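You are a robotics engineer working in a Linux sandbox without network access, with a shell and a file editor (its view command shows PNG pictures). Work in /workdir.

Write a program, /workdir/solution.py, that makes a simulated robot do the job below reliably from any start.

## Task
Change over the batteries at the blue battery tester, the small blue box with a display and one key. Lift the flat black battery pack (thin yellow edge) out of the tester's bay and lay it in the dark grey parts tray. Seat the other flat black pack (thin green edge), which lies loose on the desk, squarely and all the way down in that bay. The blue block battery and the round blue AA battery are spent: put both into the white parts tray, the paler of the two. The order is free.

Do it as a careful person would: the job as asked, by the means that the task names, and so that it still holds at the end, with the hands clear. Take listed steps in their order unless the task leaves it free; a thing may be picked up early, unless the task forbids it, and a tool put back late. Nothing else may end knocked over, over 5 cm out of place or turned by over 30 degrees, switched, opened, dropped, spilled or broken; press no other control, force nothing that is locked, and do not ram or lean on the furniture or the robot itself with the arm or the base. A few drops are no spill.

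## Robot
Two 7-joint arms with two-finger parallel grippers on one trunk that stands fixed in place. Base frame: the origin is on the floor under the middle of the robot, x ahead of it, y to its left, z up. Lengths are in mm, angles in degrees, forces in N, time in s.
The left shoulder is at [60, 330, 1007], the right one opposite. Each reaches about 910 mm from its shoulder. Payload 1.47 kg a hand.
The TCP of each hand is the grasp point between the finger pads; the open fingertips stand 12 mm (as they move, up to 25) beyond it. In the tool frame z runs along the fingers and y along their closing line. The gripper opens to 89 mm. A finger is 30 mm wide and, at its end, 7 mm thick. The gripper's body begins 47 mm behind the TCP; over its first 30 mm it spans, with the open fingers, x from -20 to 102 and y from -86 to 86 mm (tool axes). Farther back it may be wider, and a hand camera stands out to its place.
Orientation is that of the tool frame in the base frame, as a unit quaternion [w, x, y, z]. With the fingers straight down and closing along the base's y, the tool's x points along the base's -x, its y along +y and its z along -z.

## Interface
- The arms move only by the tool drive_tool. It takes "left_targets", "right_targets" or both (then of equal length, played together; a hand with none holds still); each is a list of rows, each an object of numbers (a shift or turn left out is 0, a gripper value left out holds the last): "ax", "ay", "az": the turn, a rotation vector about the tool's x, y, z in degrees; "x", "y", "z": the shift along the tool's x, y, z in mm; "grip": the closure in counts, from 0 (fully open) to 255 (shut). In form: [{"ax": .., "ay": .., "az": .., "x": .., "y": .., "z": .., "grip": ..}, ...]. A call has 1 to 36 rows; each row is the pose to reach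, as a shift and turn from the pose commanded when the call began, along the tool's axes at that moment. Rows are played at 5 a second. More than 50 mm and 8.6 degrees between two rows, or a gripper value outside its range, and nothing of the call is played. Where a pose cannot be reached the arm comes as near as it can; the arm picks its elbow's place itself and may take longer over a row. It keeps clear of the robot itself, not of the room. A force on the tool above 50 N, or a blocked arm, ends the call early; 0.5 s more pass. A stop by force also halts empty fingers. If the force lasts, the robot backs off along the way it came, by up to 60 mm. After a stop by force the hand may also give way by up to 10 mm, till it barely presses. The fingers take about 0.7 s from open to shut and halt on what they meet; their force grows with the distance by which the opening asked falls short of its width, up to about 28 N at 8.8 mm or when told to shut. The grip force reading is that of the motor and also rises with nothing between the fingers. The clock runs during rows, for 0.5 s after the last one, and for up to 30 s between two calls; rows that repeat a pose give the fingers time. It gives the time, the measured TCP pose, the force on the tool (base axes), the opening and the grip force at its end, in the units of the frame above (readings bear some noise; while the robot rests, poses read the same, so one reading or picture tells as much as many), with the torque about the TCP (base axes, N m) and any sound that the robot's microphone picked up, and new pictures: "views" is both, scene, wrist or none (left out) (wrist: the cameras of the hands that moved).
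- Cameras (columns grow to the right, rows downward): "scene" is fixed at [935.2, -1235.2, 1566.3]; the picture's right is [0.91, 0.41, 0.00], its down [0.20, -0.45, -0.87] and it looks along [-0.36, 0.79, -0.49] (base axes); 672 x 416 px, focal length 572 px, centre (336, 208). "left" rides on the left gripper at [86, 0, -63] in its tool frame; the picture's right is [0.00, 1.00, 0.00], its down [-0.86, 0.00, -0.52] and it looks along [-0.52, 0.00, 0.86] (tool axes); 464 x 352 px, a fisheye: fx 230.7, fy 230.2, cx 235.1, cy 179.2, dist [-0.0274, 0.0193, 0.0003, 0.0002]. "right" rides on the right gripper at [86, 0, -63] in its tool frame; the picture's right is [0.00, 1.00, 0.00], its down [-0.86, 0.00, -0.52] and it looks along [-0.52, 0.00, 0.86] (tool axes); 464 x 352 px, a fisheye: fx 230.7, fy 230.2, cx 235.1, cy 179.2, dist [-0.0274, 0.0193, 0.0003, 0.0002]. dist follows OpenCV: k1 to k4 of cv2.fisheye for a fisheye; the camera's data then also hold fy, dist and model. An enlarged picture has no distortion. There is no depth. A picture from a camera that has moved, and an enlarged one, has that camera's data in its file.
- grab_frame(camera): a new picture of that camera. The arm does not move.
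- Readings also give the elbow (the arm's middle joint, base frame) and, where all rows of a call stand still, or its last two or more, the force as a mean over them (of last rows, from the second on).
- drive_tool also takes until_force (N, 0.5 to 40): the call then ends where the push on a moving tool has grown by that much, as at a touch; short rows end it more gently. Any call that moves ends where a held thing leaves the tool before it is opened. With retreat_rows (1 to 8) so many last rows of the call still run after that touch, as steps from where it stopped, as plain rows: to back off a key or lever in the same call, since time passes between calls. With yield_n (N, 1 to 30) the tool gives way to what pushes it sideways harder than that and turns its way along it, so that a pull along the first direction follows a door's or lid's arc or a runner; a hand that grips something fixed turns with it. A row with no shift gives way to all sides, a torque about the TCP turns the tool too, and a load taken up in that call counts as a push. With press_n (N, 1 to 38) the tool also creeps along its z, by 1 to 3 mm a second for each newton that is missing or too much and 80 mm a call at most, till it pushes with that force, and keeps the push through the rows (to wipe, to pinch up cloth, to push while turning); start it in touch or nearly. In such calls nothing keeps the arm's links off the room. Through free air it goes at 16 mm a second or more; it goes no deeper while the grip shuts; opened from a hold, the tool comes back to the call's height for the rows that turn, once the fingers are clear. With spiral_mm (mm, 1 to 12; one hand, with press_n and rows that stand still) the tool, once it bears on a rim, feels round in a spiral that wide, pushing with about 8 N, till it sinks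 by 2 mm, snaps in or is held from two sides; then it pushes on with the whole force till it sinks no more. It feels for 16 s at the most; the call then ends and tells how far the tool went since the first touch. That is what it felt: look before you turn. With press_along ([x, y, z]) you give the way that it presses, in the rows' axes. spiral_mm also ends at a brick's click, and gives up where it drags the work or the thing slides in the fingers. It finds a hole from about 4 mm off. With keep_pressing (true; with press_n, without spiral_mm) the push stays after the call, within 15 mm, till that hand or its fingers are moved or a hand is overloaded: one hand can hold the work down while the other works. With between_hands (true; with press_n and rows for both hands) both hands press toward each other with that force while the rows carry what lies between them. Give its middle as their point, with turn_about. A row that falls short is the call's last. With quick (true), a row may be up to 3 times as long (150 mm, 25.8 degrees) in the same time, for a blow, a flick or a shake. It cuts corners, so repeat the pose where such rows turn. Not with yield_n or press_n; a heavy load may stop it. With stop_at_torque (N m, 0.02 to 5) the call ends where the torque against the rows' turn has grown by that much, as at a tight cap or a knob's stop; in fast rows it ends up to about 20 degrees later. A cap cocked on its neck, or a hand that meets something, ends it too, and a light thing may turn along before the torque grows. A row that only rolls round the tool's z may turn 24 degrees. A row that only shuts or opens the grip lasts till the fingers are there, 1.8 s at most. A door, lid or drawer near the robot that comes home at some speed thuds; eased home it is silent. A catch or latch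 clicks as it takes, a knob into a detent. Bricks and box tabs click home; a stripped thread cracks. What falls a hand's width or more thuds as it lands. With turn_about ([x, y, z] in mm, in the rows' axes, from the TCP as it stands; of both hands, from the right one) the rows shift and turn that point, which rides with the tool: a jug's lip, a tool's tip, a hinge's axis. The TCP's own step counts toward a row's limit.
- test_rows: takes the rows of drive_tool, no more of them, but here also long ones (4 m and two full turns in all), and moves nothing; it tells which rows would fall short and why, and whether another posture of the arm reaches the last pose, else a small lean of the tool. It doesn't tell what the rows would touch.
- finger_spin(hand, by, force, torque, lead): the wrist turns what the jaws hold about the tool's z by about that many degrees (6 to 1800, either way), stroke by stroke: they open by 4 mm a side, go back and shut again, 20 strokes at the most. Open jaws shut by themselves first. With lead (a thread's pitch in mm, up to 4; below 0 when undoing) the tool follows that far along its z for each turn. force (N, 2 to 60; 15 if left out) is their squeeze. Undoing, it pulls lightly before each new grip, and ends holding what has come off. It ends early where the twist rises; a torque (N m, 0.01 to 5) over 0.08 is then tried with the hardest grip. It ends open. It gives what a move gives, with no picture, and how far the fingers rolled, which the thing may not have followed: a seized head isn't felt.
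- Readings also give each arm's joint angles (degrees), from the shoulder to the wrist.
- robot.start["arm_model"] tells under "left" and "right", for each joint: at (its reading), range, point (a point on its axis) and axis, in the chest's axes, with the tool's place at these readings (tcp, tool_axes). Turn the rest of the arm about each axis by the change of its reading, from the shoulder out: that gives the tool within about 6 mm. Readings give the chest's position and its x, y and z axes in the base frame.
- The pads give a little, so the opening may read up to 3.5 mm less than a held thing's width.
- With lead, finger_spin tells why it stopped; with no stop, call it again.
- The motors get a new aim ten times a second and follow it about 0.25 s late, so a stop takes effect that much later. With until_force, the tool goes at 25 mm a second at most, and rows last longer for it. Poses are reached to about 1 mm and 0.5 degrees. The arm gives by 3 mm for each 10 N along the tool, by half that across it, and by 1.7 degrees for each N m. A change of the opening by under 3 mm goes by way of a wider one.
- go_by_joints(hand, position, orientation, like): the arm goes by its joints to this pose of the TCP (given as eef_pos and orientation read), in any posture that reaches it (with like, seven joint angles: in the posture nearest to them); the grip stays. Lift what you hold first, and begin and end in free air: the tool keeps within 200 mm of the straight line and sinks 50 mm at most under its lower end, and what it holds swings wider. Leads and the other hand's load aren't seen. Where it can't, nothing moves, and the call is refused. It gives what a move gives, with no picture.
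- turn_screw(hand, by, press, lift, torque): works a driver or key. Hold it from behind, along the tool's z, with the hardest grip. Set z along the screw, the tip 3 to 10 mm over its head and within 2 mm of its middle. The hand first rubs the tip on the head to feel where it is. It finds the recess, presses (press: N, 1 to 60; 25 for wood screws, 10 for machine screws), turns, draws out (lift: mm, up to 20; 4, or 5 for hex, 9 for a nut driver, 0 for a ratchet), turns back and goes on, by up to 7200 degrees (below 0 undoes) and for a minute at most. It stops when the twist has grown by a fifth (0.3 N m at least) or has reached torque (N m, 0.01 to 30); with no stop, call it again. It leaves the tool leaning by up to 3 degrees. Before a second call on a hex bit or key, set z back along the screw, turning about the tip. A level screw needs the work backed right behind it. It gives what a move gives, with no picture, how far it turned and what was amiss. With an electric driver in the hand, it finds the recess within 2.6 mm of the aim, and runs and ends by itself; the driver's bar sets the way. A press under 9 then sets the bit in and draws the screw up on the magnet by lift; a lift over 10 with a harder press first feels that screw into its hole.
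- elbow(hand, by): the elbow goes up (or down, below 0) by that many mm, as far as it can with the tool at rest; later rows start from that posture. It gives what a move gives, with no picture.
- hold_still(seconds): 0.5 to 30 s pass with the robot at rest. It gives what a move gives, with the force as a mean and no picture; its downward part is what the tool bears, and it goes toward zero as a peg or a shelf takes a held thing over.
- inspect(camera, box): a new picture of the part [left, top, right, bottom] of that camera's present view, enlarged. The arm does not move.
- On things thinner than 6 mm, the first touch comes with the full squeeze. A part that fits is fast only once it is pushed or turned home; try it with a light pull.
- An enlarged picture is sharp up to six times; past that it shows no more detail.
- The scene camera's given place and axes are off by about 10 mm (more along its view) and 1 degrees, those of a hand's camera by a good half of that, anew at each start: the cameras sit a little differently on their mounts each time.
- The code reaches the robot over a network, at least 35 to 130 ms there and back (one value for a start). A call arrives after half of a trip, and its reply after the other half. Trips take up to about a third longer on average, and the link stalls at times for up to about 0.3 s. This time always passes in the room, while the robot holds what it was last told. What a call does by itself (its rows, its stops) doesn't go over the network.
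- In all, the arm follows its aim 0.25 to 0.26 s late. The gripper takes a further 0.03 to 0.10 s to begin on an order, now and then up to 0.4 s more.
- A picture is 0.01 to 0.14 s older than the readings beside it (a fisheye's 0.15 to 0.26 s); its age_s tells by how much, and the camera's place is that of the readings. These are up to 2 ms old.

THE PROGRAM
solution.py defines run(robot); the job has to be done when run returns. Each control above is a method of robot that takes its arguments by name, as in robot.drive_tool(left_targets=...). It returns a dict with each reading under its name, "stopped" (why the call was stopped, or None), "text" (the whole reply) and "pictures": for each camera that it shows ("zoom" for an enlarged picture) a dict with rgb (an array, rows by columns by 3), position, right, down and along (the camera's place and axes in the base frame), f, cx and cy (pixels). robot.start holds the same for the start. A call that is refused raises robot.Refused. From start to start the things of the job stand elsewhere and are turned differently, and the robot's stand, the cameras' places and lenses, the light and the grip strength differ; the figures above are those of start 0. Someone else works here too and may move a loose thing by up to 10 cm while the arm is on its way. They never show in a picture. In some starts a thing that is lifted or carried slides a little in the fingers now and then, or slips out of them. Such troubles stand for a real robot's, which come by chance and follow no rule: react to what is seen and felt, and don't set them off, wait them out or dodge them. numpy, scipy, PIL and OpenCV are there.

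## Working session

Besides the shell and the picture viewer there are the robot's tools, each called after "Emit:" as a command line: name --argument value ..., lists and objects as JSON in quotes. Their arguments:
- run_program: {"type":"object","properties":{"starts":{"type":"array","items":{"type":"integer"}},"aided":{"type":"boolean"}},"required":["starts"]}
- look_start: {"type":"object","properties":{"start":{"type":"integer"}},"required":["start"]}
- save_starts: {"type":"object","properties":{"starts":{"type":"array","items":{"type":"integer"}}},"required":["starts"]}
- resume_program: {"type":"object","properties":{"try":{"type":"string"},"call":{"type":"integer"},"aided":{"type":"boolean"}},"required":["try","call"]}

Start 0 reads:
clock: 0.0
left_eef_pos: [368.6, 131.8, 1077.2]
left_orientation: [0.0, 0.0, 1.0, 0.0]
left_wrist_force: [0.3, 0.0, -0.3]
left_ft_torque: [0.01, -0.01, -0.02]
left_gripper_width: 89.0
left_grasp_force: 0.1
left_joint angles: [61.2, -23.9, -22.7, 120.1, -9.1, 82.2, -138.5]
left_elbow: [41.0, 408.9, 1294.0]
right_eef_pos: [446.0, -672.8, 1027.0]
right_orientation: [0.0, 0.0, 1.0, 0.0]
right_wrist_force: [0.3, -0.4, 0.5]
right_ft_torque: [-0.01, 0.04, -0.02]
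right_gripper_width: 89.1
right_grasp_force: 0.1
right_joint angles: [-27.5, 7.6, -15.2, 98.2, 2.0, 74.5, 136.9]
right_elbow: [132.5, -382.0, 1294.4]
chest position: [0.0, 0.0, 1007.0]
chest axes: [[1.0, -0.0002, 0.0], [0.0002, 1.0, 0.0], [0.0, 0.0, 1.0]]
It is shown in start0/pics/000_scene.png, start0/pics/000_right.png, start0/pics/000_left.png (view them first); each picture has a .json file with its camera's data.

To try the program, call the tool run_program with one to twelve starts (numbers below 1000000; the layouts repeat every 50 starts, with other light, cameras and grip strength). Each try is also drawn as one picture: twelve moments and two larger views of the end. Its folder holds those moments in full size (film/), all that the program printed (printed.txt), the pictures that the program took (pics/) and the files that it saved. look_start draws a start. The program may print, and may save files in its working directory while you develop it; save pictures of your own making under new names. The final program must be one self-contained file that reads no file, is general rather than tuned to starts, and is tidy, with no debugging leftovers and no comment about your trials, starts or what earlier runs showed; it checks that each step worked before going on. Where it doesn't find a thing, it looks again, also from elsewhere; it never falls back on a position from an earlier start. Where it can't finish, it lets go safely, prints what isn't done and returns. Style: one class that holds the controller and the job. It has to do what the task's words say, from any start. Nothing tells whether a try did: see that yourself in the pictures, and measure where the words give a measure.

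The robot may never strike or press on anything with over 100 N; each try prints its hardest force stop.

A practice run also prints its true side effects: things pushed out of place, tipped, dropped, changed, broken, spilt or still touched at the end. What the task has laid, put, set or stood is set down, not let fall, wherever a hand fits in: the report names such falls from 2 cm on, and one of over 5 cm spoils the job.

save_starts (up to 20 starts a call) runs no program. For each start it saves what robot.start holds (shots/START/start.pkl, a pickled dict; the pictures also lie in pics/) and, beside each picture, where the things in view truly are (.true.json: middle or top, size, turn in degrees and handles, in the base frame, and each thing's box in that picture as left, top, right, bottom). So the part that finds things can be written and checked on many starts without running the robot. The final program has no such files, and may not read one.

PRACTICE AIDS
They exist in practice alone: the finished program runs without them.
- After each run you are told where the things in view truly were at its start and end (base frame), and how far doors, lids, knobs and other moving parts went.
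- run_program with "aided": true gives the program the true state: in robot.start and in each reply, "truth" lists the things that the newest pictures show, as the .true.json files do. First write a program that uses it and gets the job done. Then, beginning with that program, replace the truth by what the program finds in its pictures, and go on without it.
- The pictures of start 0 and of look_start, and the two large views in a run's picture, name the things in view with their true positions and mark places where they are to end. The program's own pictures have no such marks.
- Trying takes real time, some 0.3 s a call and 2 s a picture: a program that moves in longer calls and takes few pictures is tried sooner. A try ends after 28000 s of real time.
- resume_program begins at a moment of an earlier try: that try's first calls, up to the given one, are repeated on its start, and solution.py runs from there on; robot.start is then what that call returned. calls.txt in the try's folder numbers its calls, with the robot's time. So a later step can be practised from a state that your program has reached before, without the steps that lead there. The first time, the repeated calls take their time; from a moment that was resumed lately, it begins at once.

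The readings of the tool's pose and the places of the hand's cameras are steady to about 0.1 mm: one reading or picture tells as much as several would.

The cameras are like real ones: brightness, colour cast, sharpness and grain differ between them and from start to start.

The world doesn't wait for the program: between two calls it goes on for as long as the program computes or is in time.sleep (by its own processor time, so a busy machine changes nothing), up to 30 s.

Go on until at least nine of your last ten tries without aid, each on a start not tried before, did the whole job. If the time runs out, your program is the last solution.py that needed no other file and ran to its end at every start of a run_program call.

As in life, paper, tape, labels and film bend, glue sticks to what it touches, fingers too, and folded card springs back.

```bash
cd /workdir; ls -laR . | head -50; cat start0/pics/*.json
```

```text
.:
total 16
drwxr-xr-x  4 agent agent 4096 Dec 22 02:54 .
drwxr-xr-x 22 root  root  4096 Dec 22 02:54 ..
drwxr-xr-x  2 agent agent 4096 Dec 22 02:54 pics
drwxr-xr-x  3 agent agent 4096 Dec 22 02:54 start0

./pics:
total 8
drwxr-xr-x 2 agent agent 4096 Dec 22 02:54 .
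drwxr-xr-x 4 agent agent 4096 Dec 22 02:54 ..

./start0:
total 12
drwxr-xr-x 3 agent agent 4096 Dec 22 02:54 .
drwxr-xr-x 4 agent agent 4096 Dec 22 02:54 ..
drwxr-xr-x 2 agent agent 4096 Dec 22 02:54 pics

./start0/pics:
total 828
drwxr-xr-x 2 agent agent   4096 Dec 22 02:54 .
drwxr-xr-x 3 agent agent   4096 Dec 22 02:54 ..
-rw-r--r-- 1 agent agent    271 Jan  1  1970 000_left.json
-rw-r--r-- 1 agent agent 218087 Jan  1  1970 000_left.png
-rw-r--r-- 1 agent agent    270 Jan  1  1970 000_right.json
-rw-r--r-- 1 agent agent 183423 Jan  1  1970 000_right.png
-rw-r--r-- 1 agent agent    196 Jan  1  1970 000_scene.json
-rw-r--r-- 1 agent agent 419040 Jan  1  1970 000_scene.png
{"position": [282.8, 131.8, 1140.0], "right": [0.0014, 1.0, -0.0007], "down": [0.8559, -0.0009, 0.5171], "along": [0.5171, -0.0013, -0.8559], "f": 230.7, "cx": 235.1, "cy": 179.2, "fy": 230.2, "dist": [-0.0274, 0.0193, 0.0003, 0.0002], "model": "fisheye", "age_s": 0.211}{"position": [359.6, -673.9, 1090.5], "right": [0.0014, 1.0, -0.0007], "down": [0.856, -0.0008, 0.5169], "along": [0.5169, -0.0013, -0.856], "f": 230.7, "cx": 235.1, "cy": 179.2, "fy": 230.2, "dist": [-0.0274, 0.0193, 0.0003, 0.0002], "model": "fisheye", "age_s": 0.179}{"position": [935.2, -1235.2, 1566.3], "right": [0.9098, 0.415, 0.0], "down": [0.2038, -0.4468, -0.8711], "along": [-0.3615, 0.7925, -0.4911], "f": 571.5, "cx": 336.0, "cy": 208.0, "age_s": 0.017}
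```

View /workdir/start0/pics/000_scene.png

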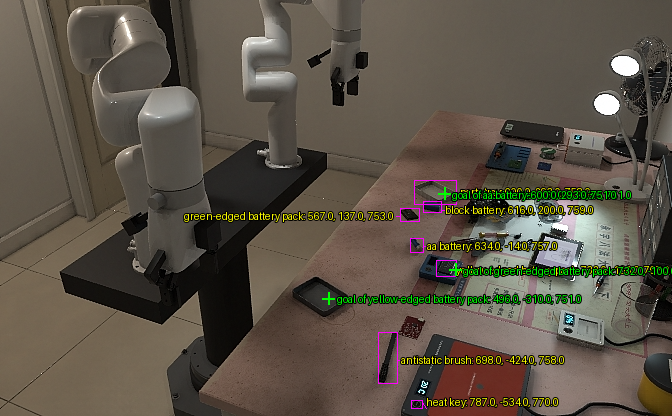

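View /workdir/start0/pics/000_right.png

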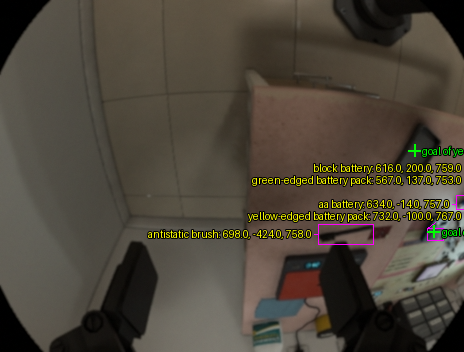

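View /workdir/start0/pics/000_left.png

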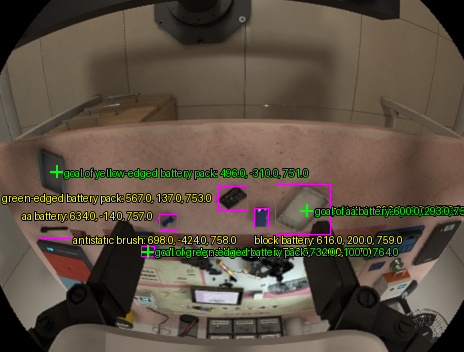

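Emit:
save_starts --starts '[0,1,2,3,4,5,6,7,8,9,10,11,12,13,14,15,16,17,18,19]'

```text
shots/0: start.pkl, pics/000_scene.true.json, pics/000_right.true.json, pics/000_left.true.json
shots/1: start.pkl, pics/000_scene.true.json, pics/000_right.true.json, pics/000_left.true.json
shots/2: start.pkl, pics/000_scene.true.json, pics/000_right.true.json, pics/000_left.true.json
shots/3: start.pkl, pics/000_scene.true.json, pics/000_right.true.json, pics/000_left.true.json
shots/4: start.pkl, pics/000_scene.true.json, pics/000_right.true.json, pics/000_left.true.json
shots/5: start.pkl, pics/000_scene.true.json, pics/000_right.true.json, pics/000_left.true.json
shots/6: start.pkl, pics/000_scene.true.json, pics/000_right.true.json, pics/000_left.true.json
shots/7: start.pkl, pics/000_scene.true.json, pics/000_right.true.json, pics/000_left.true.json
shots/8: start.pkl, pics/000_scene.true.json, pics/000_right.true.json, pics/000_left.true.json
shots/9: start.pkl, pics/000_scene.true.json, pics/000_right.true.json, pics/000_left.true.json
shots/10: start.pkl, pics/000_scene.true.json, pics/000_right.true.json, pics/000_left.true.json
shots/11: start.pkl, pics/000_scene.true.json, pics/000_right.true.json, pics/000_left.true.json
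shots/12: start.pkl, pics/000_scene.true.json, pics/000_right.true.json, pics/000_left.true.json
shots/13: start.pkl, pics/000_scene.true.json, pics/000_right.true.json, pics/000_left.true.json
shots/14: start.pkl, pics/000_scene.true.json, pics/000_right.true.json, pics/000_left.true.json
shots/15: start.pkl, pics/000_scene.true.json, pics/000_right.true.json, pics/000_left.true.json
shots/16: start.pkl, pics/000_scene.true.json, pics/000_right.true.json, pics/000_left.true.json
shots/17: start.pkl, pics/000_scene.true.json, pics/000_right.true.json, pics/000_left.true.json
shots/18: start.pkl, pics/000_scene.true.json, pics/000_right.true.json, pics/000_left.true.json
shots/19: start.pkl, pics/000_scene.true.json, pics/000_right.true.json, pics/000_left.true.json
```

```bash
cd /workdir; ls -R shots | head -40; cat shots/0/pics/*scene.true.json; nproc; free -g; python3 -c "import cv2,scipy,numpy,sys;print(cv2.__version__,scipy.__version__,numpy.__version__,sys.version)"; pip list 2>/dev/null
```

```text
shots:
0
1
10
11
12
13
14
15
16
17
18
19
2
3
4
5
6
7
8
9

shots/0:
pics
start.pkl

shots/0/pics:
000_left.json
000_left.png
000_left.true.json
000_right.json
000_right.png
000_right.true.json
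000_scene.json
000_scene.png
000_scene.true.json

shots/1:
pics
start.pkl
{"time_s": 0.0, "things": [{"name": "yellow-edged battery pack", "centre": [732.0, -100.0, 767.0], "size": [53.0, 35.0, 7.0], "yaw": -90.0, "tilt": 0, "foot_top_z": [764.0, 771.0], "box": [436, 260, 456, 276]}, {"name": "grey parts tray", "top": [496.0, -310.0, 751.0], "size": [100.0, 70.0], "yaw": 159.0}, {"name": "green-edged battery pack", "centre": [567.0, 137.0, 753.0], "size": [53.0, 35.0, 7.0], "yaw": -48.0, "tilt": 0, "foot_top_z": [750.0, 757.0], "box": [400, 208, 419, 221]}, {"name": "battery tester bay", "top": [732.0, -100.0, 764.0], "size": [55.0, 37.0], "yaw": -90.0}, {"name": "block battery", "centre": [616.0, 200.0, 759.0], "size": [26.0, 18.0, 48.0], "yaw": -90.0, "tilt": 90, "foot_top_z": [750.0, 767.0], "box": [423, 201, 441, 212]}, {"name": "white parts tray", "top": [600.0, 293.0, 751.0], "size": [100.0, 70.0], "yaw": 150.0}, {"name": "aa battery", "centre": [634.0, -14.0, 757.0], "size": [50.0, 14.0, 15.0], "yaw": 130.0, "tilt": 0, "foot_top_z": [750.0, 764.0], "box": [410, 238, 423, 252]}, {"name": "parts tray", "centre": [600.0, 293.0, 758.0], "size": [110.0, 80.0, 16.0], "yaw": 150.0, "tilt": 0, "foot_top_z": [750.0, 766.0], "box": [414, 180, 456, 204]}, {"name": "antistatic brush", "centre": [698.0, -424.0, 758.0], "size": [138.0, 14.0, 17.0], "yaw": -82.0, "tilt": 0, "foot_top_z": [750.0, 767.0], "box": [378, 332, 397, 383]}, {"name": "heat key", "centre": [787.0, -534.0, 770.0], "handles": [[787.0, -534.0, 771.0]], "moves": "slides", "axis": [0.0, 0.0, -1.0], "now": -0.0, "shut_open": [0.0, 2.0], "box": [411, 400, 422, 408]}]}2
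               total        used        free      shared  buff/cache   available
Mem:               3           0           3           0           0           3
Swap:              0           0           0
4.12.0 1.16.1 2.3.5 3.13.15 (main, Aug  5 2026, 12:25:43) [GCC 15.3.0]
```

Emit:
save_starts --starts '[20,21,22,23,24,25,26,27,28,29,30,31,32,33,34,35,36,37,38,39]'

```text
shots/20: start.pkl, pics/000_scene.true.json, pics/000_right.true.json, pics/000_left.true.json
shots/21: start.pkl, pics/000_scene.true.json, pics/000_right.true.json, pics/000_left.true.json
shots/22: start.pkl, pics/000_scene.true.json, pics/000_right.true.json, pics/000_left.true.json
shots/23: start.pkl, pics/000_scene.true.json, pics/000_right.true.json, pics/000_left.true.json
shots/24: start.pkl, pics/000_scene.true.json, pics/000_right.true.json, pics/000_left.true.json
shots/25: start.pkl, pics/000_scene.true.json, pics/000_right.true.json, pics/000_left.true.json
shots/26: start.pkl, pics/000_scene.true.json, pics/000_right.true.json, pics/000_left.true.json
shots/27: start.pkl, pics/000_scene.true.json, pics/000_right.true.json, pics/000_left.true.json
shots/28: start.pkl, pics/000_scene.true.json, pics/000_right.true.json, pics/000_left.true.json
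shots/29: start.pkl, pics/000_scene.true.json, pics/000_right.true.json, pics/000_left.true.json
shots/30: start.pkl, pics/000_scene.true.json, pics/000_right.true.json, pics/000_left.true.json
shots/31: start.pkl, pics/000_scene.true.json, pics/000_right.true.json, pics/000_left.true.json
shots/32: start.pkl, pics/000_scene.true.json, pics/000_right.true.json, pics/000_left.true.json
shots/33: start.pkl, pics/000_scene.true.json, pics/000_right.true.json, pics/000_left.true.json
shots/34: start.pkl, pics/000_scene.true.json, pics/000_right.true.json, pics/000_left.true.json
shots/35: start.pkl, pics/000_scene.true.json, pics/000_right.true.json, pics/000_left.true.json
shots/36: start.pkl, pics/000_scene.true.json, pics/000_right.true.json, pics/000_left.true.json
shots/37: start.pkl, pics/000_scene.true.json, pics/000_right.true.json, pics/000_left.true.json
shots/38: start.pkl, pics/000_scene.true.json, pics/000_right.true.json, pics/000_left.true.json
shots/39: start.pkl, pics/000_scene.true.json, pics/000_right.true.json, pics/000_left.true.json
```

```bash
cd /workdir; cat > show.py <<'E'
import json,pickle,sys,glob,os
for s in sorted(int(x) for x in os.listdir('shots')):
    st=pickle.load(open(f'shots/{s}/start.pkl','rb'))
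    T={}
    for f in glob.glob(f'shots/{s}/pics/*.true.json'):
        for t in json.load(open(f))['things']: T[t['name']]=t
    print('==',s,st['left_eef_pos'],st['right_eef_pos'],st['pictures']['scene']['position'], st.get('chest position'))
    for n,t in sorted(T.items()):
        print('    ',n,t.get('centre',t.get('top')),t.get('size'),t.get('yaw'),t.get('tilt'))
E
python3 show.py | head -150; python3 -c "
import pickle
st=pickle.load(open('shots/0/start.pkl','rb'))
for k,v in st.items():
    if k!='pictures': print(k,repr(v))
for k,v in st['pictures'].items(): print(k,{a:(b if a!='rgb' else b.shape) for a,b in v.items()})
"
```

```text
== 0 [368.6, 131.8, 1077.2] [446.0, -672.8, 1027.0] [  935.2 -1235.2  1566.3] [0.0, 0.0, 1007.0]
     aa battery [634.0, -14.0, 757.0] [50.0, 14.0, 15.0] 130.0 0
     antistatic brush [698.0, -424.0, 758.0] [138.0, 14.0, 17.0] -82.0 0
     battery tester bay [732.0, -100.0, 764.0] [55.0, 37.0] -90.0 None
     block battery [616.0, 200.0, 759.0] [26.0, 18.0, 48.0] -90.0 90
     green-edged battery pack [567.0, 137.0, 753.0] [53.0, 35.0, 7.0] -48.0 0
     grey parts tray [496.0, -310.0, 751.0] [100.0, 70.0] 159.0 None
     heat key [787.0, -534.0, 770.0] None None None
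     parts tray [600.0, 293.0, 758.0] [110.0, 80.0, 16.0] 150.0 0
     white parts tray [600.0, 293.0, 751.0] [100.0, 70.0] 150.0 None
     yellow-edged battery pack [732.0, -100.0, 767.0] [53.0, 35.0, 7.0] -90.0 0
== 1 [442.4, 135.9, 1024.9] [437.5, -150.7, 1045.4] [ 895.5  445.4 1362.2] [0.1, -0.0, 1007.0]
     aa battery [636.0, 84.0, 757.0] [50.0, 14.0, 15.0] 17.0 0
     battery tester [720.0, -100.0, 759.0] [84.0, 88.0, 18.0] -90.0 0
     battery tester bay [732.0, -100.0, 764.0] [55.0, 37.0] -90.0 None
     block battery [616.0, 200.0, 759.0] [26.0, 18.0, 48.0] -90.0 90
     green-edged battery pack [512.0, -106.0, 753.0] [53.0, 35.0, 7.0] -54.0 0
     grey parts tray [547.0, -208.0, 751.0] [100.0, 70.0] 10.0 None
     opened gamepad [766.0, 232.0, 764.0] [147.0, 121.0, 31.0] -90.0 6
     pair of tweezers [732.0, 51.0, 755.0] [114.0, 3.0, 10.0] -134.0 0
     parts tray [547.0, -208.0, 758.0] [110.0, 80.0, 16.0] 10.0 0
     swivel cap [779.0, 99.0, 758.0] None None None
     test key [695.0, -124.0, 768.0] None None None
     thumb stick [726.0, 226.0, 781.0] None None None
     tweezer leg [728.0, 38.0, 755.0] None None None
     white parts tray [473.0, 123.0, 751.0] [100.0, 70.0] -107.0 None
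     yellow-edged battery pack [732.0, -100.0, 767.0] [53.0, 35.0, 7.0] -90.0 0
== 2 [439.5, 144.4, 1000.5] [423.7, -186.3, 1024.3] [1104.  -437.7 1371. ] [-0.1, -0.0, 1007.1]
     aa battery [650.0, 64.0, 757.0] [50.0, 14.0, 15.0] 110.0 0
     battery tester [720.0, -100.0, 759.0] [84.0, 88.0, 18.0] -90.0 0
     battery tester bay [732.0, -100.0, 764.0] [55.0, 37.0] -90.0 None
     block battery [616.0, 200.0, 759.0] [26.0, 18.0, 48.0] -90.0 90
     green-edged battery pack [455.0, 50.0, 753.0] [53.0, 35.0, 7.0] 26.0 0
     grey parts tray [574.0, -334.0, 751.0] [100.0, 70.0] 112.0 None
     pair of tweezers [732.0, 51.0, 755.0] [114.0, 3.0, 10.0] -134.0 0
     parts tray [574.0, -334.0, 758.0] [110.0, 80.0, 16.0] 112.0 0
     ribbon cable [754.0, 204.0, 773.0] None None None
     ribbon loop [771.0, 194.0, 776.0] None None None
     test key [695.0, -124.0, 768.0] None None None
     thumb stick [726.0, 226.0, 781.0] None None None
     tweezer leg [728.0, 38.0, 755.0] None None None
     white parts tray [487.0, 191.0, 751.0] [100.0, 70.0] 4.0 None
     yellow-edged battery pack [732.0, -100.0, 767.0] [53.0, 35.0, 7.0] -90.0 0
== 3 [419.0, 196.2, 1086.1] [422.8, -188.7, 1049.3] [ 922.5 -531.9 1497.7] [0.1, -0.2, 1006.8]
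     aa battery [654.0, 68.0, 757.0] [50.0, 14.0, 15.0] 169.0 0
     battery tester bay [782.0, -100.0, 764.0] [55.0, 37.0] -90.0 None
     block battery [666.0, 200.0, 759.0] [26.0, 18.0, 48.0] -90.0 90
     green-edged battery pack [630.0, -20.0, 753.0] [53.0, 35.0, 7.0] -18.0 0
     grey parts tray [513.0, -361.0, 751.0] [100.0, 70.0] -91.0 None
     parts tray [513.0, -361.0, 758.0] [110.0, 80.0, 16.0] -91.0 0
     test key [745.0, -124.0, 768.0] None None None
     white parts tray [528.0, 206.0, 751.0] [100.0, 70.0] 0.0 None
     yellow-edged battery pack [782.0, -100.0, 767.0] [53.0, 35.0, 7.0] -90.0 0
== 4 [416.6, 201.8, 1017.8] [466.2, -162.5, 1011.7] [ 911.5 -496.4 1430.8] [0.2, 0.0, 1006.9]
     aa battery [629.0, 85.0, 757.0] [50.0, 14.0, 15.0] 68.0 0
     battery tester [720.0, -100.0, 759.0] [84.0, 88.0, 18.0] -90.0 0
     battery tester bay [732.0, -100.0, 764.0] [55.0, 37.0] -90.0 None
     block battery [616.0, 200.0, 759.0] [26.0, 18.0, 48.0] -90.0 90
     green-edged battery pack [641.0, -7.0, 753.0] [53.0, 35.0, 7.0] 138.0 0
     grey parts tray [465.0, -293.0, 751.0] [100.0, 70.0] -88.0 None
     pair of tweezers [732.0, 51.0, 755.0] [114.0, 3.0, 10.0] -134.0 0
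     parts tray [545.0, 64.0, 758.0] [110.0, 80.0, 16.0] -99.0 0
     red circuit board [715.0, -320.0, 753.0] [64.0, 42.0, 6.0] -90.0 0
     ribbon cable [754.0, 204.0, 773.0] None None None
     test key [695.0, -124.0, 768.0] None None None
     thumb stick [726.0, 226.0, 781.0] None None None
     tweezer leg [728.0, 38.0, 755.0] None None None
     white parts tray [545.0, 64.0, 751.0] [100.0, 70.0] -99.0 None
     yellow-edged battery pack [732.0, -100.0, 767.0] [53.0, 35.0, 7.0] -90.0 0
== 5 [442.4, 136.4, 1057.6] [434.4, -159.5, 990.0] [1141.8 -488.1 1407.8] [0.1, 0.0, 1006.9]
     aa battery [712.0, 20.0, 757.0] [50.0, 14.0, 15.0] -140.0 0
     battery tester bay [832.0, -100.0, 764.0] [55.0, 37.0] -90.0 None
     block battery [716.0, 200.0, 759.0] [26.0, 18.0, 48.0] -90.0 90
     green-edged battery pack [576.0, -31.0, 753.0] [53.0, 35.0, 7.0] 178.0 0
     grey parts tray [630.0, -342.0, 751.0] [100.0, 70.0] 79.0 None
     parts tray [666.0, 302.0, 758.0] [110.0, 80.0, 16.0] 116.0 0
     test key [795.0, -124.0, 768.0] None None None
     white parts tray [666.0, 302.0, 751.0] [100.0, 70.0] 116.0 None
     yellow-edged battery pack [832.0, -100.0, 767.0] [53.0, 35.0, 7.0] -90.0 0
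== 6 [437.3, 151.6, 1025.2] [351.2, -605.0, 1086.6] [ 951.  -735.6 1506.8] [-0.0, -0.3, 1007.0]
     aa battery [619.0, -19.0, 757.0] [50.0, 14.0, 15.0] -150.0 0
     battery tester bay [732.0, -100.0, 764.0] [55.0, 37.0] -90.0 None
     block battery [616.0, 200.0, 759.0] [26.0, 18.0, 48.0] -90.0 90
     green-edged battery pack [520.0, -243.0, 753.0] [53.0, 35.0, 7.0] -173.0 0
     grey parts tray [466.0, -105.0, 751.0] [100.0, 70.0] -73.0 None
     opened gamepad [766.0, 232.0, 764.0] [147.0, 121.0, 31.0] -90.0 6
     pair of tweezers [732.0, 51.0, 755.0] [114.0, 3.0, 10.0] -134.0 0
     parts tray [466.0, -105.0, 758.0] [110.0, 80.0, 16.0] -73.0 0
     ribbon loop [771.0, 194.0, 776.0] None None None
     swivel cap [779.0, 99.0, 758.0] None None None
     thumb stick [787.0, 258.0, 784.0] None None None
     tweezer leg [728.0, 38.0, 755.0] None None None
     white parts tray [597.0, 342.0, 751.0] [100.0, 70.0] -59.0 None
     yellow-edged battery pack [732.0, -100.0, 767.0] [53.0, 35.0, 7.0] -90.0 0
== 7 [465.9, 261.4, 1023.5] [426.7, -179.5, 1011.1] [1029.1 -452.2 1481.9] [-0.0, 0.0, 1007.0]
     aa battery [695.0, 75.0, 757.0] [50.0, 14.0, 15.0] 143.0 0
     battery tester [770.0, -100.0, 759.0] [84.0, 88.0, 18.0] -90.0 0
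     battery tester bay [782.0, -100.0, 764.0] [55.0, 37.0] -90.0 None
     block battery [666.0, 200.0, 759.0] [26.0, 18.0, 48.0] -90.0 90
     green-edged battery pack [588.0, 27.0, 753.0] [53.0, 35.0, 7.0] -85.0 0
     grey parts tray [542.0, -336.0, 751.0] [100.0, 70.0] 140.0 None
     opened gamepad [816.0, 232.0, 764.0] [147.0, 121.0, 31.0] -90.0 6
     parts tray [542.0, -336.0, 758.0] [110.0, 80.0, 16.0] 140.0 0
     ribbon cable [804.0, 204.0, 773.0] None None None
     ribbon loop [821.0, 194.0, 776.0] None None None
     test key [745.0, -124.0, 768.0] None None None
     thumb stick [837.0, 258.0, 784.0] None None None
     white parts tray [587.0, 316.0, 751.0] [100.0, 70.0] -151.0 None
     yellow-edged battery pack [782.0, -100.0, 767.0] [53.0, 35.0, 7.0] -90.0 0
== 8 [428.2, 175.8, 1070.5] [409.8, -215.2, 1051.2] [1052.5 -142.  1510.1] [-0.2, -0.1, 1007.0]
     aa battery [693.0, -21.0, 757.0] [50.0, 14.0, 15.0] 106.0 0
     battery tester bay [782.0, -50.0, 764.0] [55.0, 37.0] -90.0 None
     block battery [666.0, 250.0, 759.0] [26.0, 18.0, 48.0] -90.0 90
     green-edged battery pack [582.0, -65.0, 753.0] [53.0, 35.0, 7.0] 23.0 0
     grey parts tray [558.0, -237.0, 751.0] [100.0, 70.0] 83.0 None
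     parts tray [558.0, -237.0, 758.0] [110.0, 80.0, 16.0] 83.0 0
     white parts tray [501.0, 218.0, 751.0] [100.0, 70.0] 12.0 None
     yellow-edged battery pack [782.0, -50.0, 767.0] [53.0, 35.0, 7.0] -90.0 0
== 9 [423.3, 187.2, 1069.7] [431.2, -168.1, 1042.7] [1037.6 -330.  1491.5] [-0.0, 0.0, 1007.1]
     aa battery [682.0, -75.0, 757.0] [50.0, 14.0, 15.0] 135.0 0
     battery tester [770.0, -100.0, 759.0] [84.0, 88.0, 18.0] -90.0 0
     battery tester bay [782.0, -100.0, 764.0] [55.0, 37.0] -90.0 None
     block battery [666.0, 200.0, 759.0] [26.0, 18.0, 48.0] -90.0 90
     green-edged battery pack [573.0, -87.0, 753.0] [53.0, 35.0, 7.0] -81.0 0
     grey parts tray [495.0, -254.0, 751.0] [100.0, 70.0] -69.0 None
     parts tray [594.0, 375.0, 758.0] [110.0, 80.0, 16.0] 15.0 0
     test key [745.0, -124.0, 768.0] None None None
     white parts tray [594.0, 375.0, 751.0] [100.0, 70.0] 15.0 None
     yellow-edged battery pack [782.0, -100.0, 767.0] [53.0, 35.0, 7.0] -90.0 0
== 10 [442.4, 136.1, 1017.7] [409.2, -216.5, 1052.8] [ 850.5  384.9 1466.5] [0.0, 0.1, 1007.1]
     aa battery [691.0, 93.0, 757.0] [50.0, 14.0, 15.0] -19.0 0
     battery tester bay [782.0, -100.0, 764.0] [55.0, 37.0] -90.0 None
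     block battery [666.0, 200.0, 759.0] [26.0, 18.0, 48.0] -90.0 90
     green-edged battery pack [522.0, -316.0, 753.0] [53.0, 35.0, 7.0] -131.0 0
     grey parts tray [560.0, -160.0, 751.0] [100.0, 70.0] -53.0 None
     pair of tweezers [782.0, 51.0, 755.0] [114.0, 3.0, 10.0] -134.0 0
     parts tray [560.0, -160.0, 758.0] [110.0, 80.0, 16.0] -53.0 0
     thumb stick [776.0, 226.0, 781.0] None None None
     tweezer leg [778.0, 38.0, 755.0] None None None
     white parts tray [582.0, 38.0, 751.0] [100.0, 70.0] -82.0 None
     yellow-edged battery pack [782.0, -100.0, 767.0] [53.0, 35.0, 7.0] -90.0 0
== 11 [430.9, 168.8, 997.8] [375.9, -109.5, 1070.8] [ 708.2  712.2 1468.9] [0.0, -0.1, 1007.0]
     aa battery [668.0, -27.0, 757.0] [50.0, 14.0, 15.0] -50.0 0
     battery tester bay [782.0, -50.0, 764.0] [55.0, 37.0] -90.0 None
     block battery [666.0, 250.0, 759.0] [26.0, 18.0, 48.0] -90.0 90
     green-edged battery pack [615.0, 64.0, 753.0] [53.0, 35.0, 7.0] 36.0 0
     grey parts tray [673.0, -199.0, 751.0] [100.0, 70.0] -153.0 None
     pair of tweezers [782.0, 101.0, 755.0] [114.0, 3.0, 10.0] -134.0 0
     parts tray [673.0, -199.0, 758.0] [110.0, 80.0, 16.0] -153.0 0
     ribbon cable [804.0, 254.0, 773.0] None None None
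stopped None
text 'clock: 0.0\nleft_eef_pos: [368.6, 131.8, 1077.2]\nleft_orientation: [0.0, 0.0, 1.0, 0.0]\nleft_wrist_force: [0.3, 0.0, -0.3]\nleft_ft_torque: [0.01, -0.01, -0.02]\nleft_gripper_width: 89.0\nleft_grasp_force: 0.1\nleft_joint angles: [61.2, -23.9, -22.7, 120.1, -9.1, 82.2, -138.5]\nleft_elbow: [41.0, 408.9, 1294.0]\nright_eef_pos: [446.0, -672.8, 1027.0]\nright_orientation: [0.0, 0.0, 1.0, 0.0]\nright_wrist_force: [0.3, -0.4, 0.5]\nright_ft_torque: [-0.01, 0.04, -0.02]\nright_gripper_width: 89.1\nright_grasp_force: 0.1\nright_joint angles: [-27.5, 7.6, -15.2, 98.2, 2.0, 74.5, 136.9]\nright_elbow: [132.5, -382.0, 1294.4]\nchest position: [0.0, 0.0, 1007.0]\nchest axes: [[1.0, -0.0002, 0.0], [0.0002, 1.0, 0.0], [0.0, 0.0, 1.0]]'
clock 0.0
left_eef_pos [368.6, 131.8, 1077.2]
left_orientation [0.0, 0.0, 1.0, 0.0]
left_wrist_force [0.3, 0.0, -0.3]
left_ft_torque [0.01, -0.01, -0.02]
left_gripper_width 89.0
left_grasp_force 0.1
left_joint angles [61.2, -23.9, -22.7, 120.1, -9.1, 82.2, -138.5]
left_elbow [41.0, 408.9, 1294.0]
right_eef_pos [446.0, -672.8, 1027.0]
right_orientation [0.0, 0.0, 1.0, 0.0]
right_wrist_force [0.3, -0.4, 0.5]
right_ft_torque [-0.01, 0.04, -0.02]
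right_gripper_width 89.1
right_grasp_force 0.1
right_joint angles [-27.5, 7.6, -15.2, 98.2, 2.0, 74.5, 136.9]
right_elbow [132.5, -382.0, 1294.4]
chest position [0.0, 0.0, 1007.0]
chest axes [[1.0, -0.0002, 0.0], [0.0002, 1.0, 0.0], [0.0, 0.0, 1.0]]
arm_model {'left': {'at': [61.16, -23.9, -22.65, 120.14, -9.06, 82.19, -138.5], 'range': [[-175.0, 175.0], [-116.0, 118.0], [-175.0, 175.0], [-3.0, 181.0], [-175.0, 175.0], [-95.0, 178.0], [-175.0, 175.0]], 'point': [[60.0, 330.0, 0.0], [60.0, 330.0, 0.0], [2.7, 434.0, 267.9], [41.8, 404.9, 287.5], [311.8, 182.3, 316.8], [311.8, 182.3, 316.8], [368.7, 131.9, 219.8]], 'axis': [[0.0, 0.0, -1.0], [0.8759, 0.4824, 0.0], [0.1954, -0.3548, -0.9143], [0.6385, 0.7537, -0.156], [-0.7419, 0.6566, 0.1359], [0.6628, 0.7488, 0.0], [0.0, 0.0, 1.0]], 'slides': [False, False, False, False, False, False, False], 'tcp': [368.7, 131.9, 70.0], 'tool_axes': [[-1.0, 0.0002, 0.0], [0.0002, 1.0, 0.0], [0.0, 0.0, -1.0]]}, 'right': {'at': [-27.48, 7.57, -15.18, 98.21, 2.05, 74.49, 136.93], 'range': [[-175.0, 175.0], [-116.0, 118.0], [-175.0, 175.0], [-3.0, 181.0], [-175.0, 175.0], [-95.0, 178.0], [-175.0, 175.0]], 'point': [[60.0, -330.0, 0.0], [60.0, -330.0, 0.0], [94.2, -347.8, 290.4], [132.5, -383.2, 283.8], [390.6, -620.7, 266.8], [390.6, -620.7, 266.8], [446.1, -672.6, 169.8]], 'axis': [[0.0, 0.0, 1.0], [0.4614, 0.8872, 0.0], [0.1169, -0.0608, 0.9913], [0.6756, 0.7365, -0.0345], [0.7038, -0.6581, -0.2674], [0.683, 0.7305, -0.0001], [0.0, -0.0001, -1.0]], 'slides': [False, False, False, False, False, False, False], 'tcp': [446.1, -672.6, 20.0], 'tool_axes': [[-1.0, 0.0001, 0.0], [0.0001, 1.0, -0.0001], [0.0, -0.0001, -1.0]]}}
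scene {'position': array([  935.2, -1235.2,  1566.3]), 'right': array([0.9098, 0.415 , 0.    ]), 'down': array([ 0.2038, -0.4468, -0.8711]), 'along': array([-0.3615,  0.7925, -0.4911]), 'f': 571.5, 'cx': 336.0, 'cy': 208.0, 'age_s': 0.017, 'rgb': (416, 672, 3)}
right {'position': array([ 359.6, -673.9, 1090.5]), 'right': array([ 1.4e-03,  1.0e+00, -7.0e-04]), 'down': array([ 8.560e-01, -8.000e-04,  5.169e-01]), 'along': array([ 0.5169, -0.0013, -0.856 ]), 'f': 230.7, 'cx': 235.1, 'cy': 179.2, 'fy': 230.2, 'dist': array([-0.0274,  0.0193,  0.0003,  0.0002]), 'model': 'fisheye', 'age_s': 0.179, 'rgb': (352, 464, 3)}
left {'position': array([ 282.8,  131.8, 1140. ]), 'right': array([ 1.4e-03,  1.0e+00, -7.0e-04]), 'down': array([ 0.8559, -0.0009,  0.5171]), 'along': array([ 0.5171, -0.0013, -0.8559]), 'f': 230.7, 'cx': 235.1, 'cy': 179.2, 'fy': 230.2, 'dist': array([-0.0274,  0.0193,  0.0003,  0.0002]), 'model': 'fisheye', 'age_s': 0.211, 'rgb': (352, 464, 3)}Traceback (most recent call last):
  File "/workdir/show.py", line 9, in <module>
    print('    ',n,t.get('centre',t.get('top')),t.get('size'),t.get('yaw'),t.get('tilt'))
    ~~~~~^^^^^^^^^^^^^^^^^^^^^^^^^^^^^^^^^^^^^^^^^^^^^^^^^^^^^^^^^^^^^^^^^^^^^^^^^^^^^^^^
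BrokenPipeError: [Errno 32] Broken pipe
```

Emit:
save_starts --starts '[40,41,42,43,44,45,46,47,48,49]'

```text
shots/40: start.pkl, pics/000_scene.true.json, pics/000_right.true.json, pics/000_left.true.json
shots/41: start.pkl, pics/000_scene.true.json, pics/000_right.true.json, pics/000_left.true.json
shots/42: start.pkl, pics/000_scene.true.json, pics/000_right.true.json, pics/000_left.true.json
shots/43: start.pkl, pics/000_scene.true.json, pics/000_right.true.json, pics/000_left.true.json
shots/44: start.pkl, pics/000_scene.true.json, pics/000_right.true.json, pics/000_left.true.json
shots/45: start.pkl, pics/000_scene.true.json, pics/000_right.true.json, pics/000_left.true.json
shots/46: start.pkl, pics/000_scene.true.json, pics/000_right.true.json, pics/000_left.true.json
shots/47: start.pkl, pics/000_scene.true.json, pics/000_right.true.json, pics/000_left.true.json
shots/48: start.pkl, pics/000_scene.true.json, pics/000_right.true.json, pics/000_left.true.json
shots/49: start.pkl, pics/000_scene.true.json, pics/000_right.true.json, pics/000_left.true.json
```

```bash
cd /workdir; cat > show2.py <<'E'
import json,pickle,sys,glob,os
import numpy as np
def truth(s):
    T={}
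    for f in glob.glob(f'shots/{s}/pics/*.true.json'):
        for t in json.load(open(f))['things']: T[t['name']]=t
    return T
if __name__=='__main__':
  allnames={}
  for s in sorted(int(x) for x in os.listdir('shots')):
    st=pickle.load(open(f'shots/{s}/start.pkl','rb'))
    T=truth(s)
    o=f'{s:2d} '
    for n,k in [('battery tester bay','bay'),('green-edged battery pack','gr'),('aa battery','aa'),('block battery','bl'),('grey parts tray','G'),('white parts tray','W')]:
        t=T.get(n)
        if t is None: o+=f' {k}:None'; continue
        c=t.get('centre',t.get('top'))
        o+=f' {k}:{c[0]:.0f},{c[1]:.0f},{c[2]:.0f}/{t["yaw"]:.0f}'
    print(o,'L',np.round(st['left_eef_pos']).astype(int),'R',np.round(st['right_eef_pos']).astype(int), st['left_orientation'] if st['left_orientation']!=[0,0,1,0] else '')
    b=T['battery tester bay']['top']
    for n,t in T.items():
        c=t.get('centre',t.get('top'))
        allnames.setdefault(n,set()).add((c[0]-b[0],c[1]-b[1],c[2],str(t.get('size')),t.get('yaw')))
  for n,v in allnames.items():
    print(n,len(v),list(v)[:3])
E
python3 show2.py
```

```text
 0  bay:732,-100,764/-90 gr:567,137,753/-48 aa:634,-14,757/130 bl:616,200,759/-90 G:496,-310,751/159 W:600,293,751/150 L [ 369  132 1077] R [ 446 -673 1027] 
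 1  bay:732,-100,764/-90 gr:512,-106,753/-54 aa:636,84,757/17 bl:616,200,759/-90 G:547,-208,751/10 W:473,123,751/-107 L [ 442  136 1025] R [ 438 -151 1045] 
 2  bay:732,-100,764/-90 gr:455,50,753/26 aa:650,64,757/110 bl:616,200,759/-90 G:574,-334,751/112 W:487,191,751/4 L [ 440  144 1000] R [ 424 -186 1024] 
 3  bay:782,-100,764/-90 gr:630,-20,753/-18 aa:654,68,757/169 bl:666,200,759/-90 G:513,-361,751/-91 W:528,206,751/0 L [ 419  196 1086] R [ 423 -189 1049] 
 4  bay:732,-100,764/-90 gr:641,-7,753/138 aa:629,85,757/68 bl:616,200,759/-90 G:465,-293,751/-88 W:545,64,751/-99 L [ 417  202 1018] R [ 466 -162 1012] 
 5  bay:832,-100,764/-90 gr:576,-31,753/178 aa:712,20,757/-140 bl:716,200,759/-90 G:630,-342,751/79 W:666,302,751/116 L [ 442  136 1058] R [ 434 -160  990] 
 6  bay:732,-100,764/-90 gr:520,-243,753/-173 aa:619,-19,757/-150 bl:616,200,759/-90 G:466,-105,751/-73 W:597,342,751/-59 L [ 437  152 1025] R [ 351 -605 1087] 
 7  bay:782,-100,764/-90 gr:588,27,753/-85 aa:695,75,757/143 bl:666,200,759/-90 G:542,-336,751/140 W:587,316,751/-151 L [ 466  261 1024] R [ 427 -180 1011] 
 8  bay:782,-50,764/-90 gr:582,-65,753/23 aa:693,-21,757/106 bl:666,250,759/-90 G:558,-237,751/83 W:501,218,751/12 L [ 428  176 1070] R [ 410 -215 1051] 
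 9  bay:782,-100,764/-90 gr:573,-87,753/-81 aa:682,-75,757/135 bl:666,200,759/-90 G:495,-254,751/-69 W:594,375,751/15 L [ 423  187 1070] R [ 431 -168 1043] 
10  bay:782,-100,764/-90 gr:522,-316,753/-131 aa:691,93,757/-19 bl:666,200,759/-90 G:560,-160,751/-53 W:582,38,751/-82 L [ 442  136 1018] R [ 409 -216 1053] 
11  bay:782,-50,764/-90 gr:615,64,753/36 aa:668,-27,757/-50 bl:666,250,759/-90 G:673,-199,751/-153 W:587,361,751/128 L [431 169 998] R [ 376 -110 1071] 
12  bay:732,-100,764/-90 gr:448,16,753/105 aa:633,-23,757/3 bl:616,200,759/-90 G:489,-399,751/57 W:619,329,751/70 L [ 448  228 1027] R [ 435 -159 1049] 
13  bay:782,-100,764/-90 gr:694,92,753/-60 aa:655,-24,757/74 bl:666,200,759/-90 G:544,-211,751/-159 W:584,321,751/-174 L [592 302 999] R [ 374 -115 1077] [0.001, 0.0, 1.0, 0.0]
14  bay:732,-100,764/-90 gr:465,-56,753/-103 aa:646,17,757/-90 bl:616,200,759/-90 G:468,-312,751/12 W:588,290,751/31 L [ 432  165 1069] R [ 440 -145  991] 
15  bay:832,-100,764/-90 gr:553,90,753/47 aa:759,17,757/-78 bl:716,200,759/-90 G:549,-192,751/-95 W:570,301,751/100 L [ 429  174 1011] R [ 359 -157 1086] 
16  bay:782,-100,764/-90 gr:666,-69,753/-148 aa:654,68,757/-162 bl:666,200,759/-90 G:595,-261,751/-130 W:511,46,751/140 L [ 446  123 1052] R [ 417 -200 1066] 
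17  bay:732,-150,764/-90 gr:433,17,753/117 aa:628,-39,757/69 bl:616,150,759/-90 G:524,-163,751/-9 W:563,315,751/32 L [440 144 997] R [ 423 -189 1036] 
18  bay:732,-50,764/-90 gr:539,-148,753/-25 aa:631,163,757/15 bl:616,250,759/-90 G:489,-45,751/98 W:483,266,751/-162 L [ 421  192 1086] R [ 427 -180 1036] 
19  bay:782,-50,764/-90 gr:680,-64,753/72 aa:653,41,757/-170 bl:666,250,759/-90 G:510,-164,751/70 W:550,295,751/150 L [ 411  212 1087] R [ 442 -138 1009] 
20  bay:782,-100,764/-90 gr:639,-63,753/34 aa:664,0,757/39 bl:666,200,759/-90 G:614,-196,751/115 W:507,152,751/135 L [ 431  169 1053] R [ 404 -227 1049] 
21  bay:782,-100,764/-90 gr:582,-101,753/-23 aa:703,121,757/-168 bl:666,200,759/-90 G:501,-386,751/114 W:585,107,751/-21 L [606 273 982] R [ 421 -193 1038] 
22  bay:832,-100,764/-90 gr:568,-300,753/-171 aa:701,-11,757/-29 bl:716,200,759/-90 G:573,-398,751/-146 W:724,349,751/77 L [ 427  178 1037] R [ 429 -173 1019] 
23  bay:782,-100,764/-90 gr:523,106,753/-13 aa:691,-36,757/108 bl:666,200,759/-90 G:601,-410,751/39 W:602,359,751/-64 L [ 442  139 1023] R [ 417 -200 1028] 
24  bay:832,-100,764/-90 gr:613,-112,753/4 aa:720,-12,757/-54 bl:716,200,759/-90 G:692,-385,751/-137 W:711,350,751/-10 L [ 415  205 1069] R [ 414 -206 1078] 
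25  bay:782,-100,764/-90 gr:638,-236,753/-34 aa:688,11,757/177 bl:666,200,759/-90 G:510,-376,751/158 W:512,161,751/-172 L [ 429  175 1078] R [ 438 -282 1018] 
26  bay:782,-100,764/-90 gr:534,-104,753/156 aa:661,81,757/-32 bl:666,200,759/-90 G:568,-322,751/56 W:545,137,751/34 L [ 442  137 1012] R [ 427 -178 1060] 
27  bay:782,-150,764/-90 gr:568,-204,753/-130 aa:666,57,757/118 bl:666,150,759/-90 G:627,-358,751/149 W:510,-24,751/-45 L [436 156 994] R [ 412 -210 1034] 
28  bay:782,-100,764/-90 gr:524,-34,753/107 aa:651,-3,757/122 bl:666,200,759/-90 G:515,-159,751/-29 W:633,337,751/118 L [ 422  190 1070] R [ 430 -172 1023] 
29  bay:782,-150,764/-90 gr:561,81,753/-129 aa:693,-37,757/-132 bl:666,150,759/-90 G:502,-279,751/173 W:548,245,751/-148 L [ 423  188 1085] R [ 436 -156  993] 
30  bay:782,-150,764/-90 gr:671,-364,753/7 aa:664,-64,757/-29 bl:666,150,759/-90 G:547,-434,751/64 W:564,3,751/-73 L [ 454   90 1028] R [ 387 -254 1068] 
31  bay:782,-50,764/-90 gr:682,-187,753/177 aa:693,19,757/92 bl:666,250,759/-90 G:506,-42,751/13 W:632,136,751/-11 L [ 425  184 1069] R [ 417 -200 1065] 
32  bay:782,-50,764/-90 gr:575,-93,753/172 aa:651,116,757/-110 bl:666,250,759/-90 G:573,-202,751/-166 W:506,90,751/-165 L [ 419  196 1031] R [ 363 -147 1083] 
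33  bay:732,-50,764/-90 gr:544,-160,753/59 aa:647,87,757/-106 bl:616,250,759/-90 G:460,-317,751/133 W:529,102,751/-49 L [ 444  130 1040] R [ 435 -228 1017] 
34  bay:732,-50,764/-90 gr:457,14,753/100 aa:629,-28,757/-56 bl:616,250,759/-90 G:452,-229,751/-1 W:615,161,751/-170 L [ 428  175 1078] R [ 426 -180 1002] 
35  bay:782,-100,764/-90 gr:531,-82,753/64 aa:677,-15,757/165 bl:666,200,759/-90 G:539,-418,751/-75 W:590,81,751/-52 L [ 382   85 1075] R [ 479 -236 1013] 
36  bay:782,-100,764/-90 gr:473,-286,753/-98 aa:665,23,757/-69 bl:666,200,759/-90 G:586,-308,751/86 W:526,23,751/-152 L [448 117 997] R [ 384 -258 1087] 
37  bay:782,-100,764/-90 gr:487,-121,753/-179 aa:670,-9,757/63 bl:666,200,759/-90 G:646,-305,751/-54 W:562,90,751/82 L [ 435  157 1029] R [ 421 -193 1047] 
38  bay:832,-50,764/-90 gr:725,37,753/112 aa:729,126,757/-132 bl:716,250,759/-90 G:665,-329,751/89 W:604,410,751/39 L [ 420  194 1032] R [ 464 -652 1054] 
39  bay:732,-100,764/-90 gr:493,-282,753/-77 aa:609,10,757/-41 bl:616,200,759/-90 G:605,-350,751/-169 W:490,160,751/-15 L [ 372  121 1083] R [ 486 -219  978] 
40  bay:782,-150,764/-90 gr:509,-12,753/-137 aa:687,48,757/45 bl:666,150,759/-90 G:576,-183,751/-60 W:505,222,751/-61 L [ 442  137 1013] R [ 414 -208 1085] 
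41  bay:732,-150,764/-90 gr:450,-258,753/117 aa:635,-43,757/-17 bl:616,150,759/-90 G:548,-164,751/-8 W:458,12,751/-179 L [ 379  100 1079] R [ 403 -227 1087] 
42  bay:782,-150,764/-90 gr:622,-176,753/125 aa:669,-87,757/11 bl:666,150,759/-90 G:604,-396,751/-169 W:556,170,751/-95 L [ 454   90 1019] R [ 534 -324  986] 
43  bay:782,-100,764/-90 gr:547,-301,753/87 aa:690,64,757/-151 bl:666,200,759/-90 G:642,-313,751/109 W:537,-52,751/118 L [ 448  115 1003] R [ 432 -274 1031] 
44  bay:782,-100,764/-90 gr:481,-251,753/143 aa:669,-4,757/-93 bl:666,200,759/-90 G:557,-367,751/110 W:656,357,751/152 L [439 146 991] R [ 477 -262  997] 
45  bay:782,-100,764/-90 gr:542,-190,753/-101 aa:706,-32,757/-178 bl:666,200,759/-90 G:505,-384,751/-35 W:580,332,751/29 L [ 420  195 1051] R [ 489 -305 1014] 
46  bay:832,-50,764/-90 gr:664,-240,753/-62 aa:749,139,757/86 bl:716,250,759/-90 G:679,-400,751/-134 W:646,361,751/-47 L [ 440  145 1002] R [ 418 -197 1056] 
47  bay:782,-150,764/-90 gr:691,-48,753/-31 aa:664,26,757/-91 bl:666,150,759/-90 G:506,-308,751/-165 W:587,134,751/-87 L [ 425  184 1074] R [ 408 -218 1087] 
48  bay:832,-150,764/-90 gr:554,-364,753/-138 aa:732,-84,757/133 bl:716,150,759/-90 G:639,-90,751/-79 W:569,39,751/-162 L [ 440  142 1011] R [ 568 -310 1023] 
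49  bay:782,-100,764/-90 gr:707,-191,753/84 aa:697,-24,757/171 bl:666,200,759/-90 G:516,-278,751/-27 W:512,99,751/-120 L [497 195 990] R [ 428 -177 1025] [-0.001, 0.001, 1.0, 0.0]
yellow-edged battery pack 1 [(0.0, 0.0, 767.0, '[53.0, 35.0, 7.0]', -90.0)]
grey parts tray 50 [(-280.0, -179.0, 751.0, '[100.0, 70.0]', -1.0), (-155.0, -208.0, 751.0, '[100.0, 70.0]', 149.0), (-206.0, -33.0, 751.0, '[100.0, 70.0]', -60.0)]
green-edged battery pack 50 [(-259.0, 206.0, 753.0, '[53.0, 35.0, 7.0]', -13.0), (-282.0, -108.0, 753.0, '[53.0, 35.0, 7.0]', 117.0), (-248.0, -4.0, 753.0, '[53.0, 35.0, 7.0]', 156.0)]
battery tester bay 1 [(0.0, 0.0, 764.0, '[55.0, 37.0]', -90.0)]
block battery 1 [(-116.0, 300.0, 759.0, '[26.0, 18.0, 48.0]', -90.0)]
white parts tray 50 [(-135.0, 442.0, 751.0, '[100.0, 70.0]', -59.0), (-121.0, 450.0, 751.0, '[100.0, 70.0]', -10.0), (-249.0, 316.0, 751.0, '[100.0, 70.0]', -162.0)]
aa battery 50 [(-120.0, 120.0, 757.0, '[50.0, 14.0, 15.0]', -140.0), (-118.0, 176.0, 757.0, '[50.0, 14.0, 15.0]', -91.0), (-98.0, 86.0, 757.0, '[50.0, 14.0, 15.0]', 130.0)]
parts tray 49 [(-240.0, -236.0, 758.0, '[110.0, 80.0, 16.0]', 140.0), (-224.0, -187.0, 758.0, '[110.0, 80.0, 16.0]', 83.0), (-185.0, -108.0, 758.0, '[110.0, 80.0, 16.0]', 10.0)]
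antistatic brush 1 [(-34.0, -324.0, 758.0, '[138.0, 14.0, 17.0]', -82.0)]
heat key 1 [(55.0, -434.0, 770.0, 'None', None)]
test key 1 [(-37.0, -24.0, 768.0, 'None', None)]
thumb stick 2 [(-6.0, 326.0, 781.0, 'None', None), (55.0, 358.0, 784.0, 'None', None)]
pair of tweezers 1 [(0.0, 151.0, 755.0, '[114.0, 3.0, 10.0]', -134.0)]
tweezer leg 1 [(-4.0, 138.0, 755.0, 'None', None)]
battery tester 1 [(-12.0, 0.0, 759.0, '[84.0, 88.0, 18.0]', -90.0)]
opened gamepad 1 [(34.0, 332.0, 764.0, '[147.0, 121.0, 31.0]', -90.0)]
swivel cap 1 [(47.0, 199.0, 758.0, 'None', None)]
ribbon cable 1 [(22.0, 304.0, 773.0, 'None', None)]
ribbon loop 1 [(39.0, 294.0, 776.0, 'None', None)]
red circuit board 1 [(-17.0, -220.0, 753.0, '[64.0, 42.0, 6.0]', -90.0)]
flex contact pad 1 [(64.0, 271.0, 775.0, 'None', None)]
flex tail 1 [(91.0, 323.0, 782.0, 'None', None)]
key board 1 [(74.0, 307.0, 768.0, '[57.0, 83.0, 3.0]', -90.0)]
```

```bash
cd /workdir; mkdir -p v; cat > mont.py <<'E'
import sys,cv2,numpy as np
def mont(ims,cols,path,scale=1):
    h=max(i.shape[0] for i in ims); w=max(i.shape[1] for i in ims)
    rows=(len(ims)+cols-1)//cols
    M=np.zeros((rows*h,cols*w,3),np.uint8)
    for k,i in enumerate(ims):
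        if i.ndim==2: i=np.dstack([i]*3)
        M[(k//cols)*h:(k//cols)*h+i.shape[0],(k%cols)*w:(k%cols)*w+i.shape[1]]=i
    if scale!=1: M=cv2.resize(M,None,fx=scale,fy=scale,interpolation=cv2.INTER_CUBIC if scale>1 else cv2.INTER_AREA)
    cv2.imwrite(path,M)
if __name__=='__main__':
    mont([cv2.imread(f) for f in sys.argv[4:]],int(sys.argv[2]),sys.argv[1],float(sys.argv[3]))
E
python3 mont.py v/a.png 2 1 shots/{1,2,3,8,11,13}/pics/000_scene.png; python3 mont.py v/b.png 3 1 shots/{1,2,3}/pics/000_left.png shots/{1,2,3}/pics/000_right.png shots/{8,11,13}/pics/000_right.png
```

```text
(no output)
```

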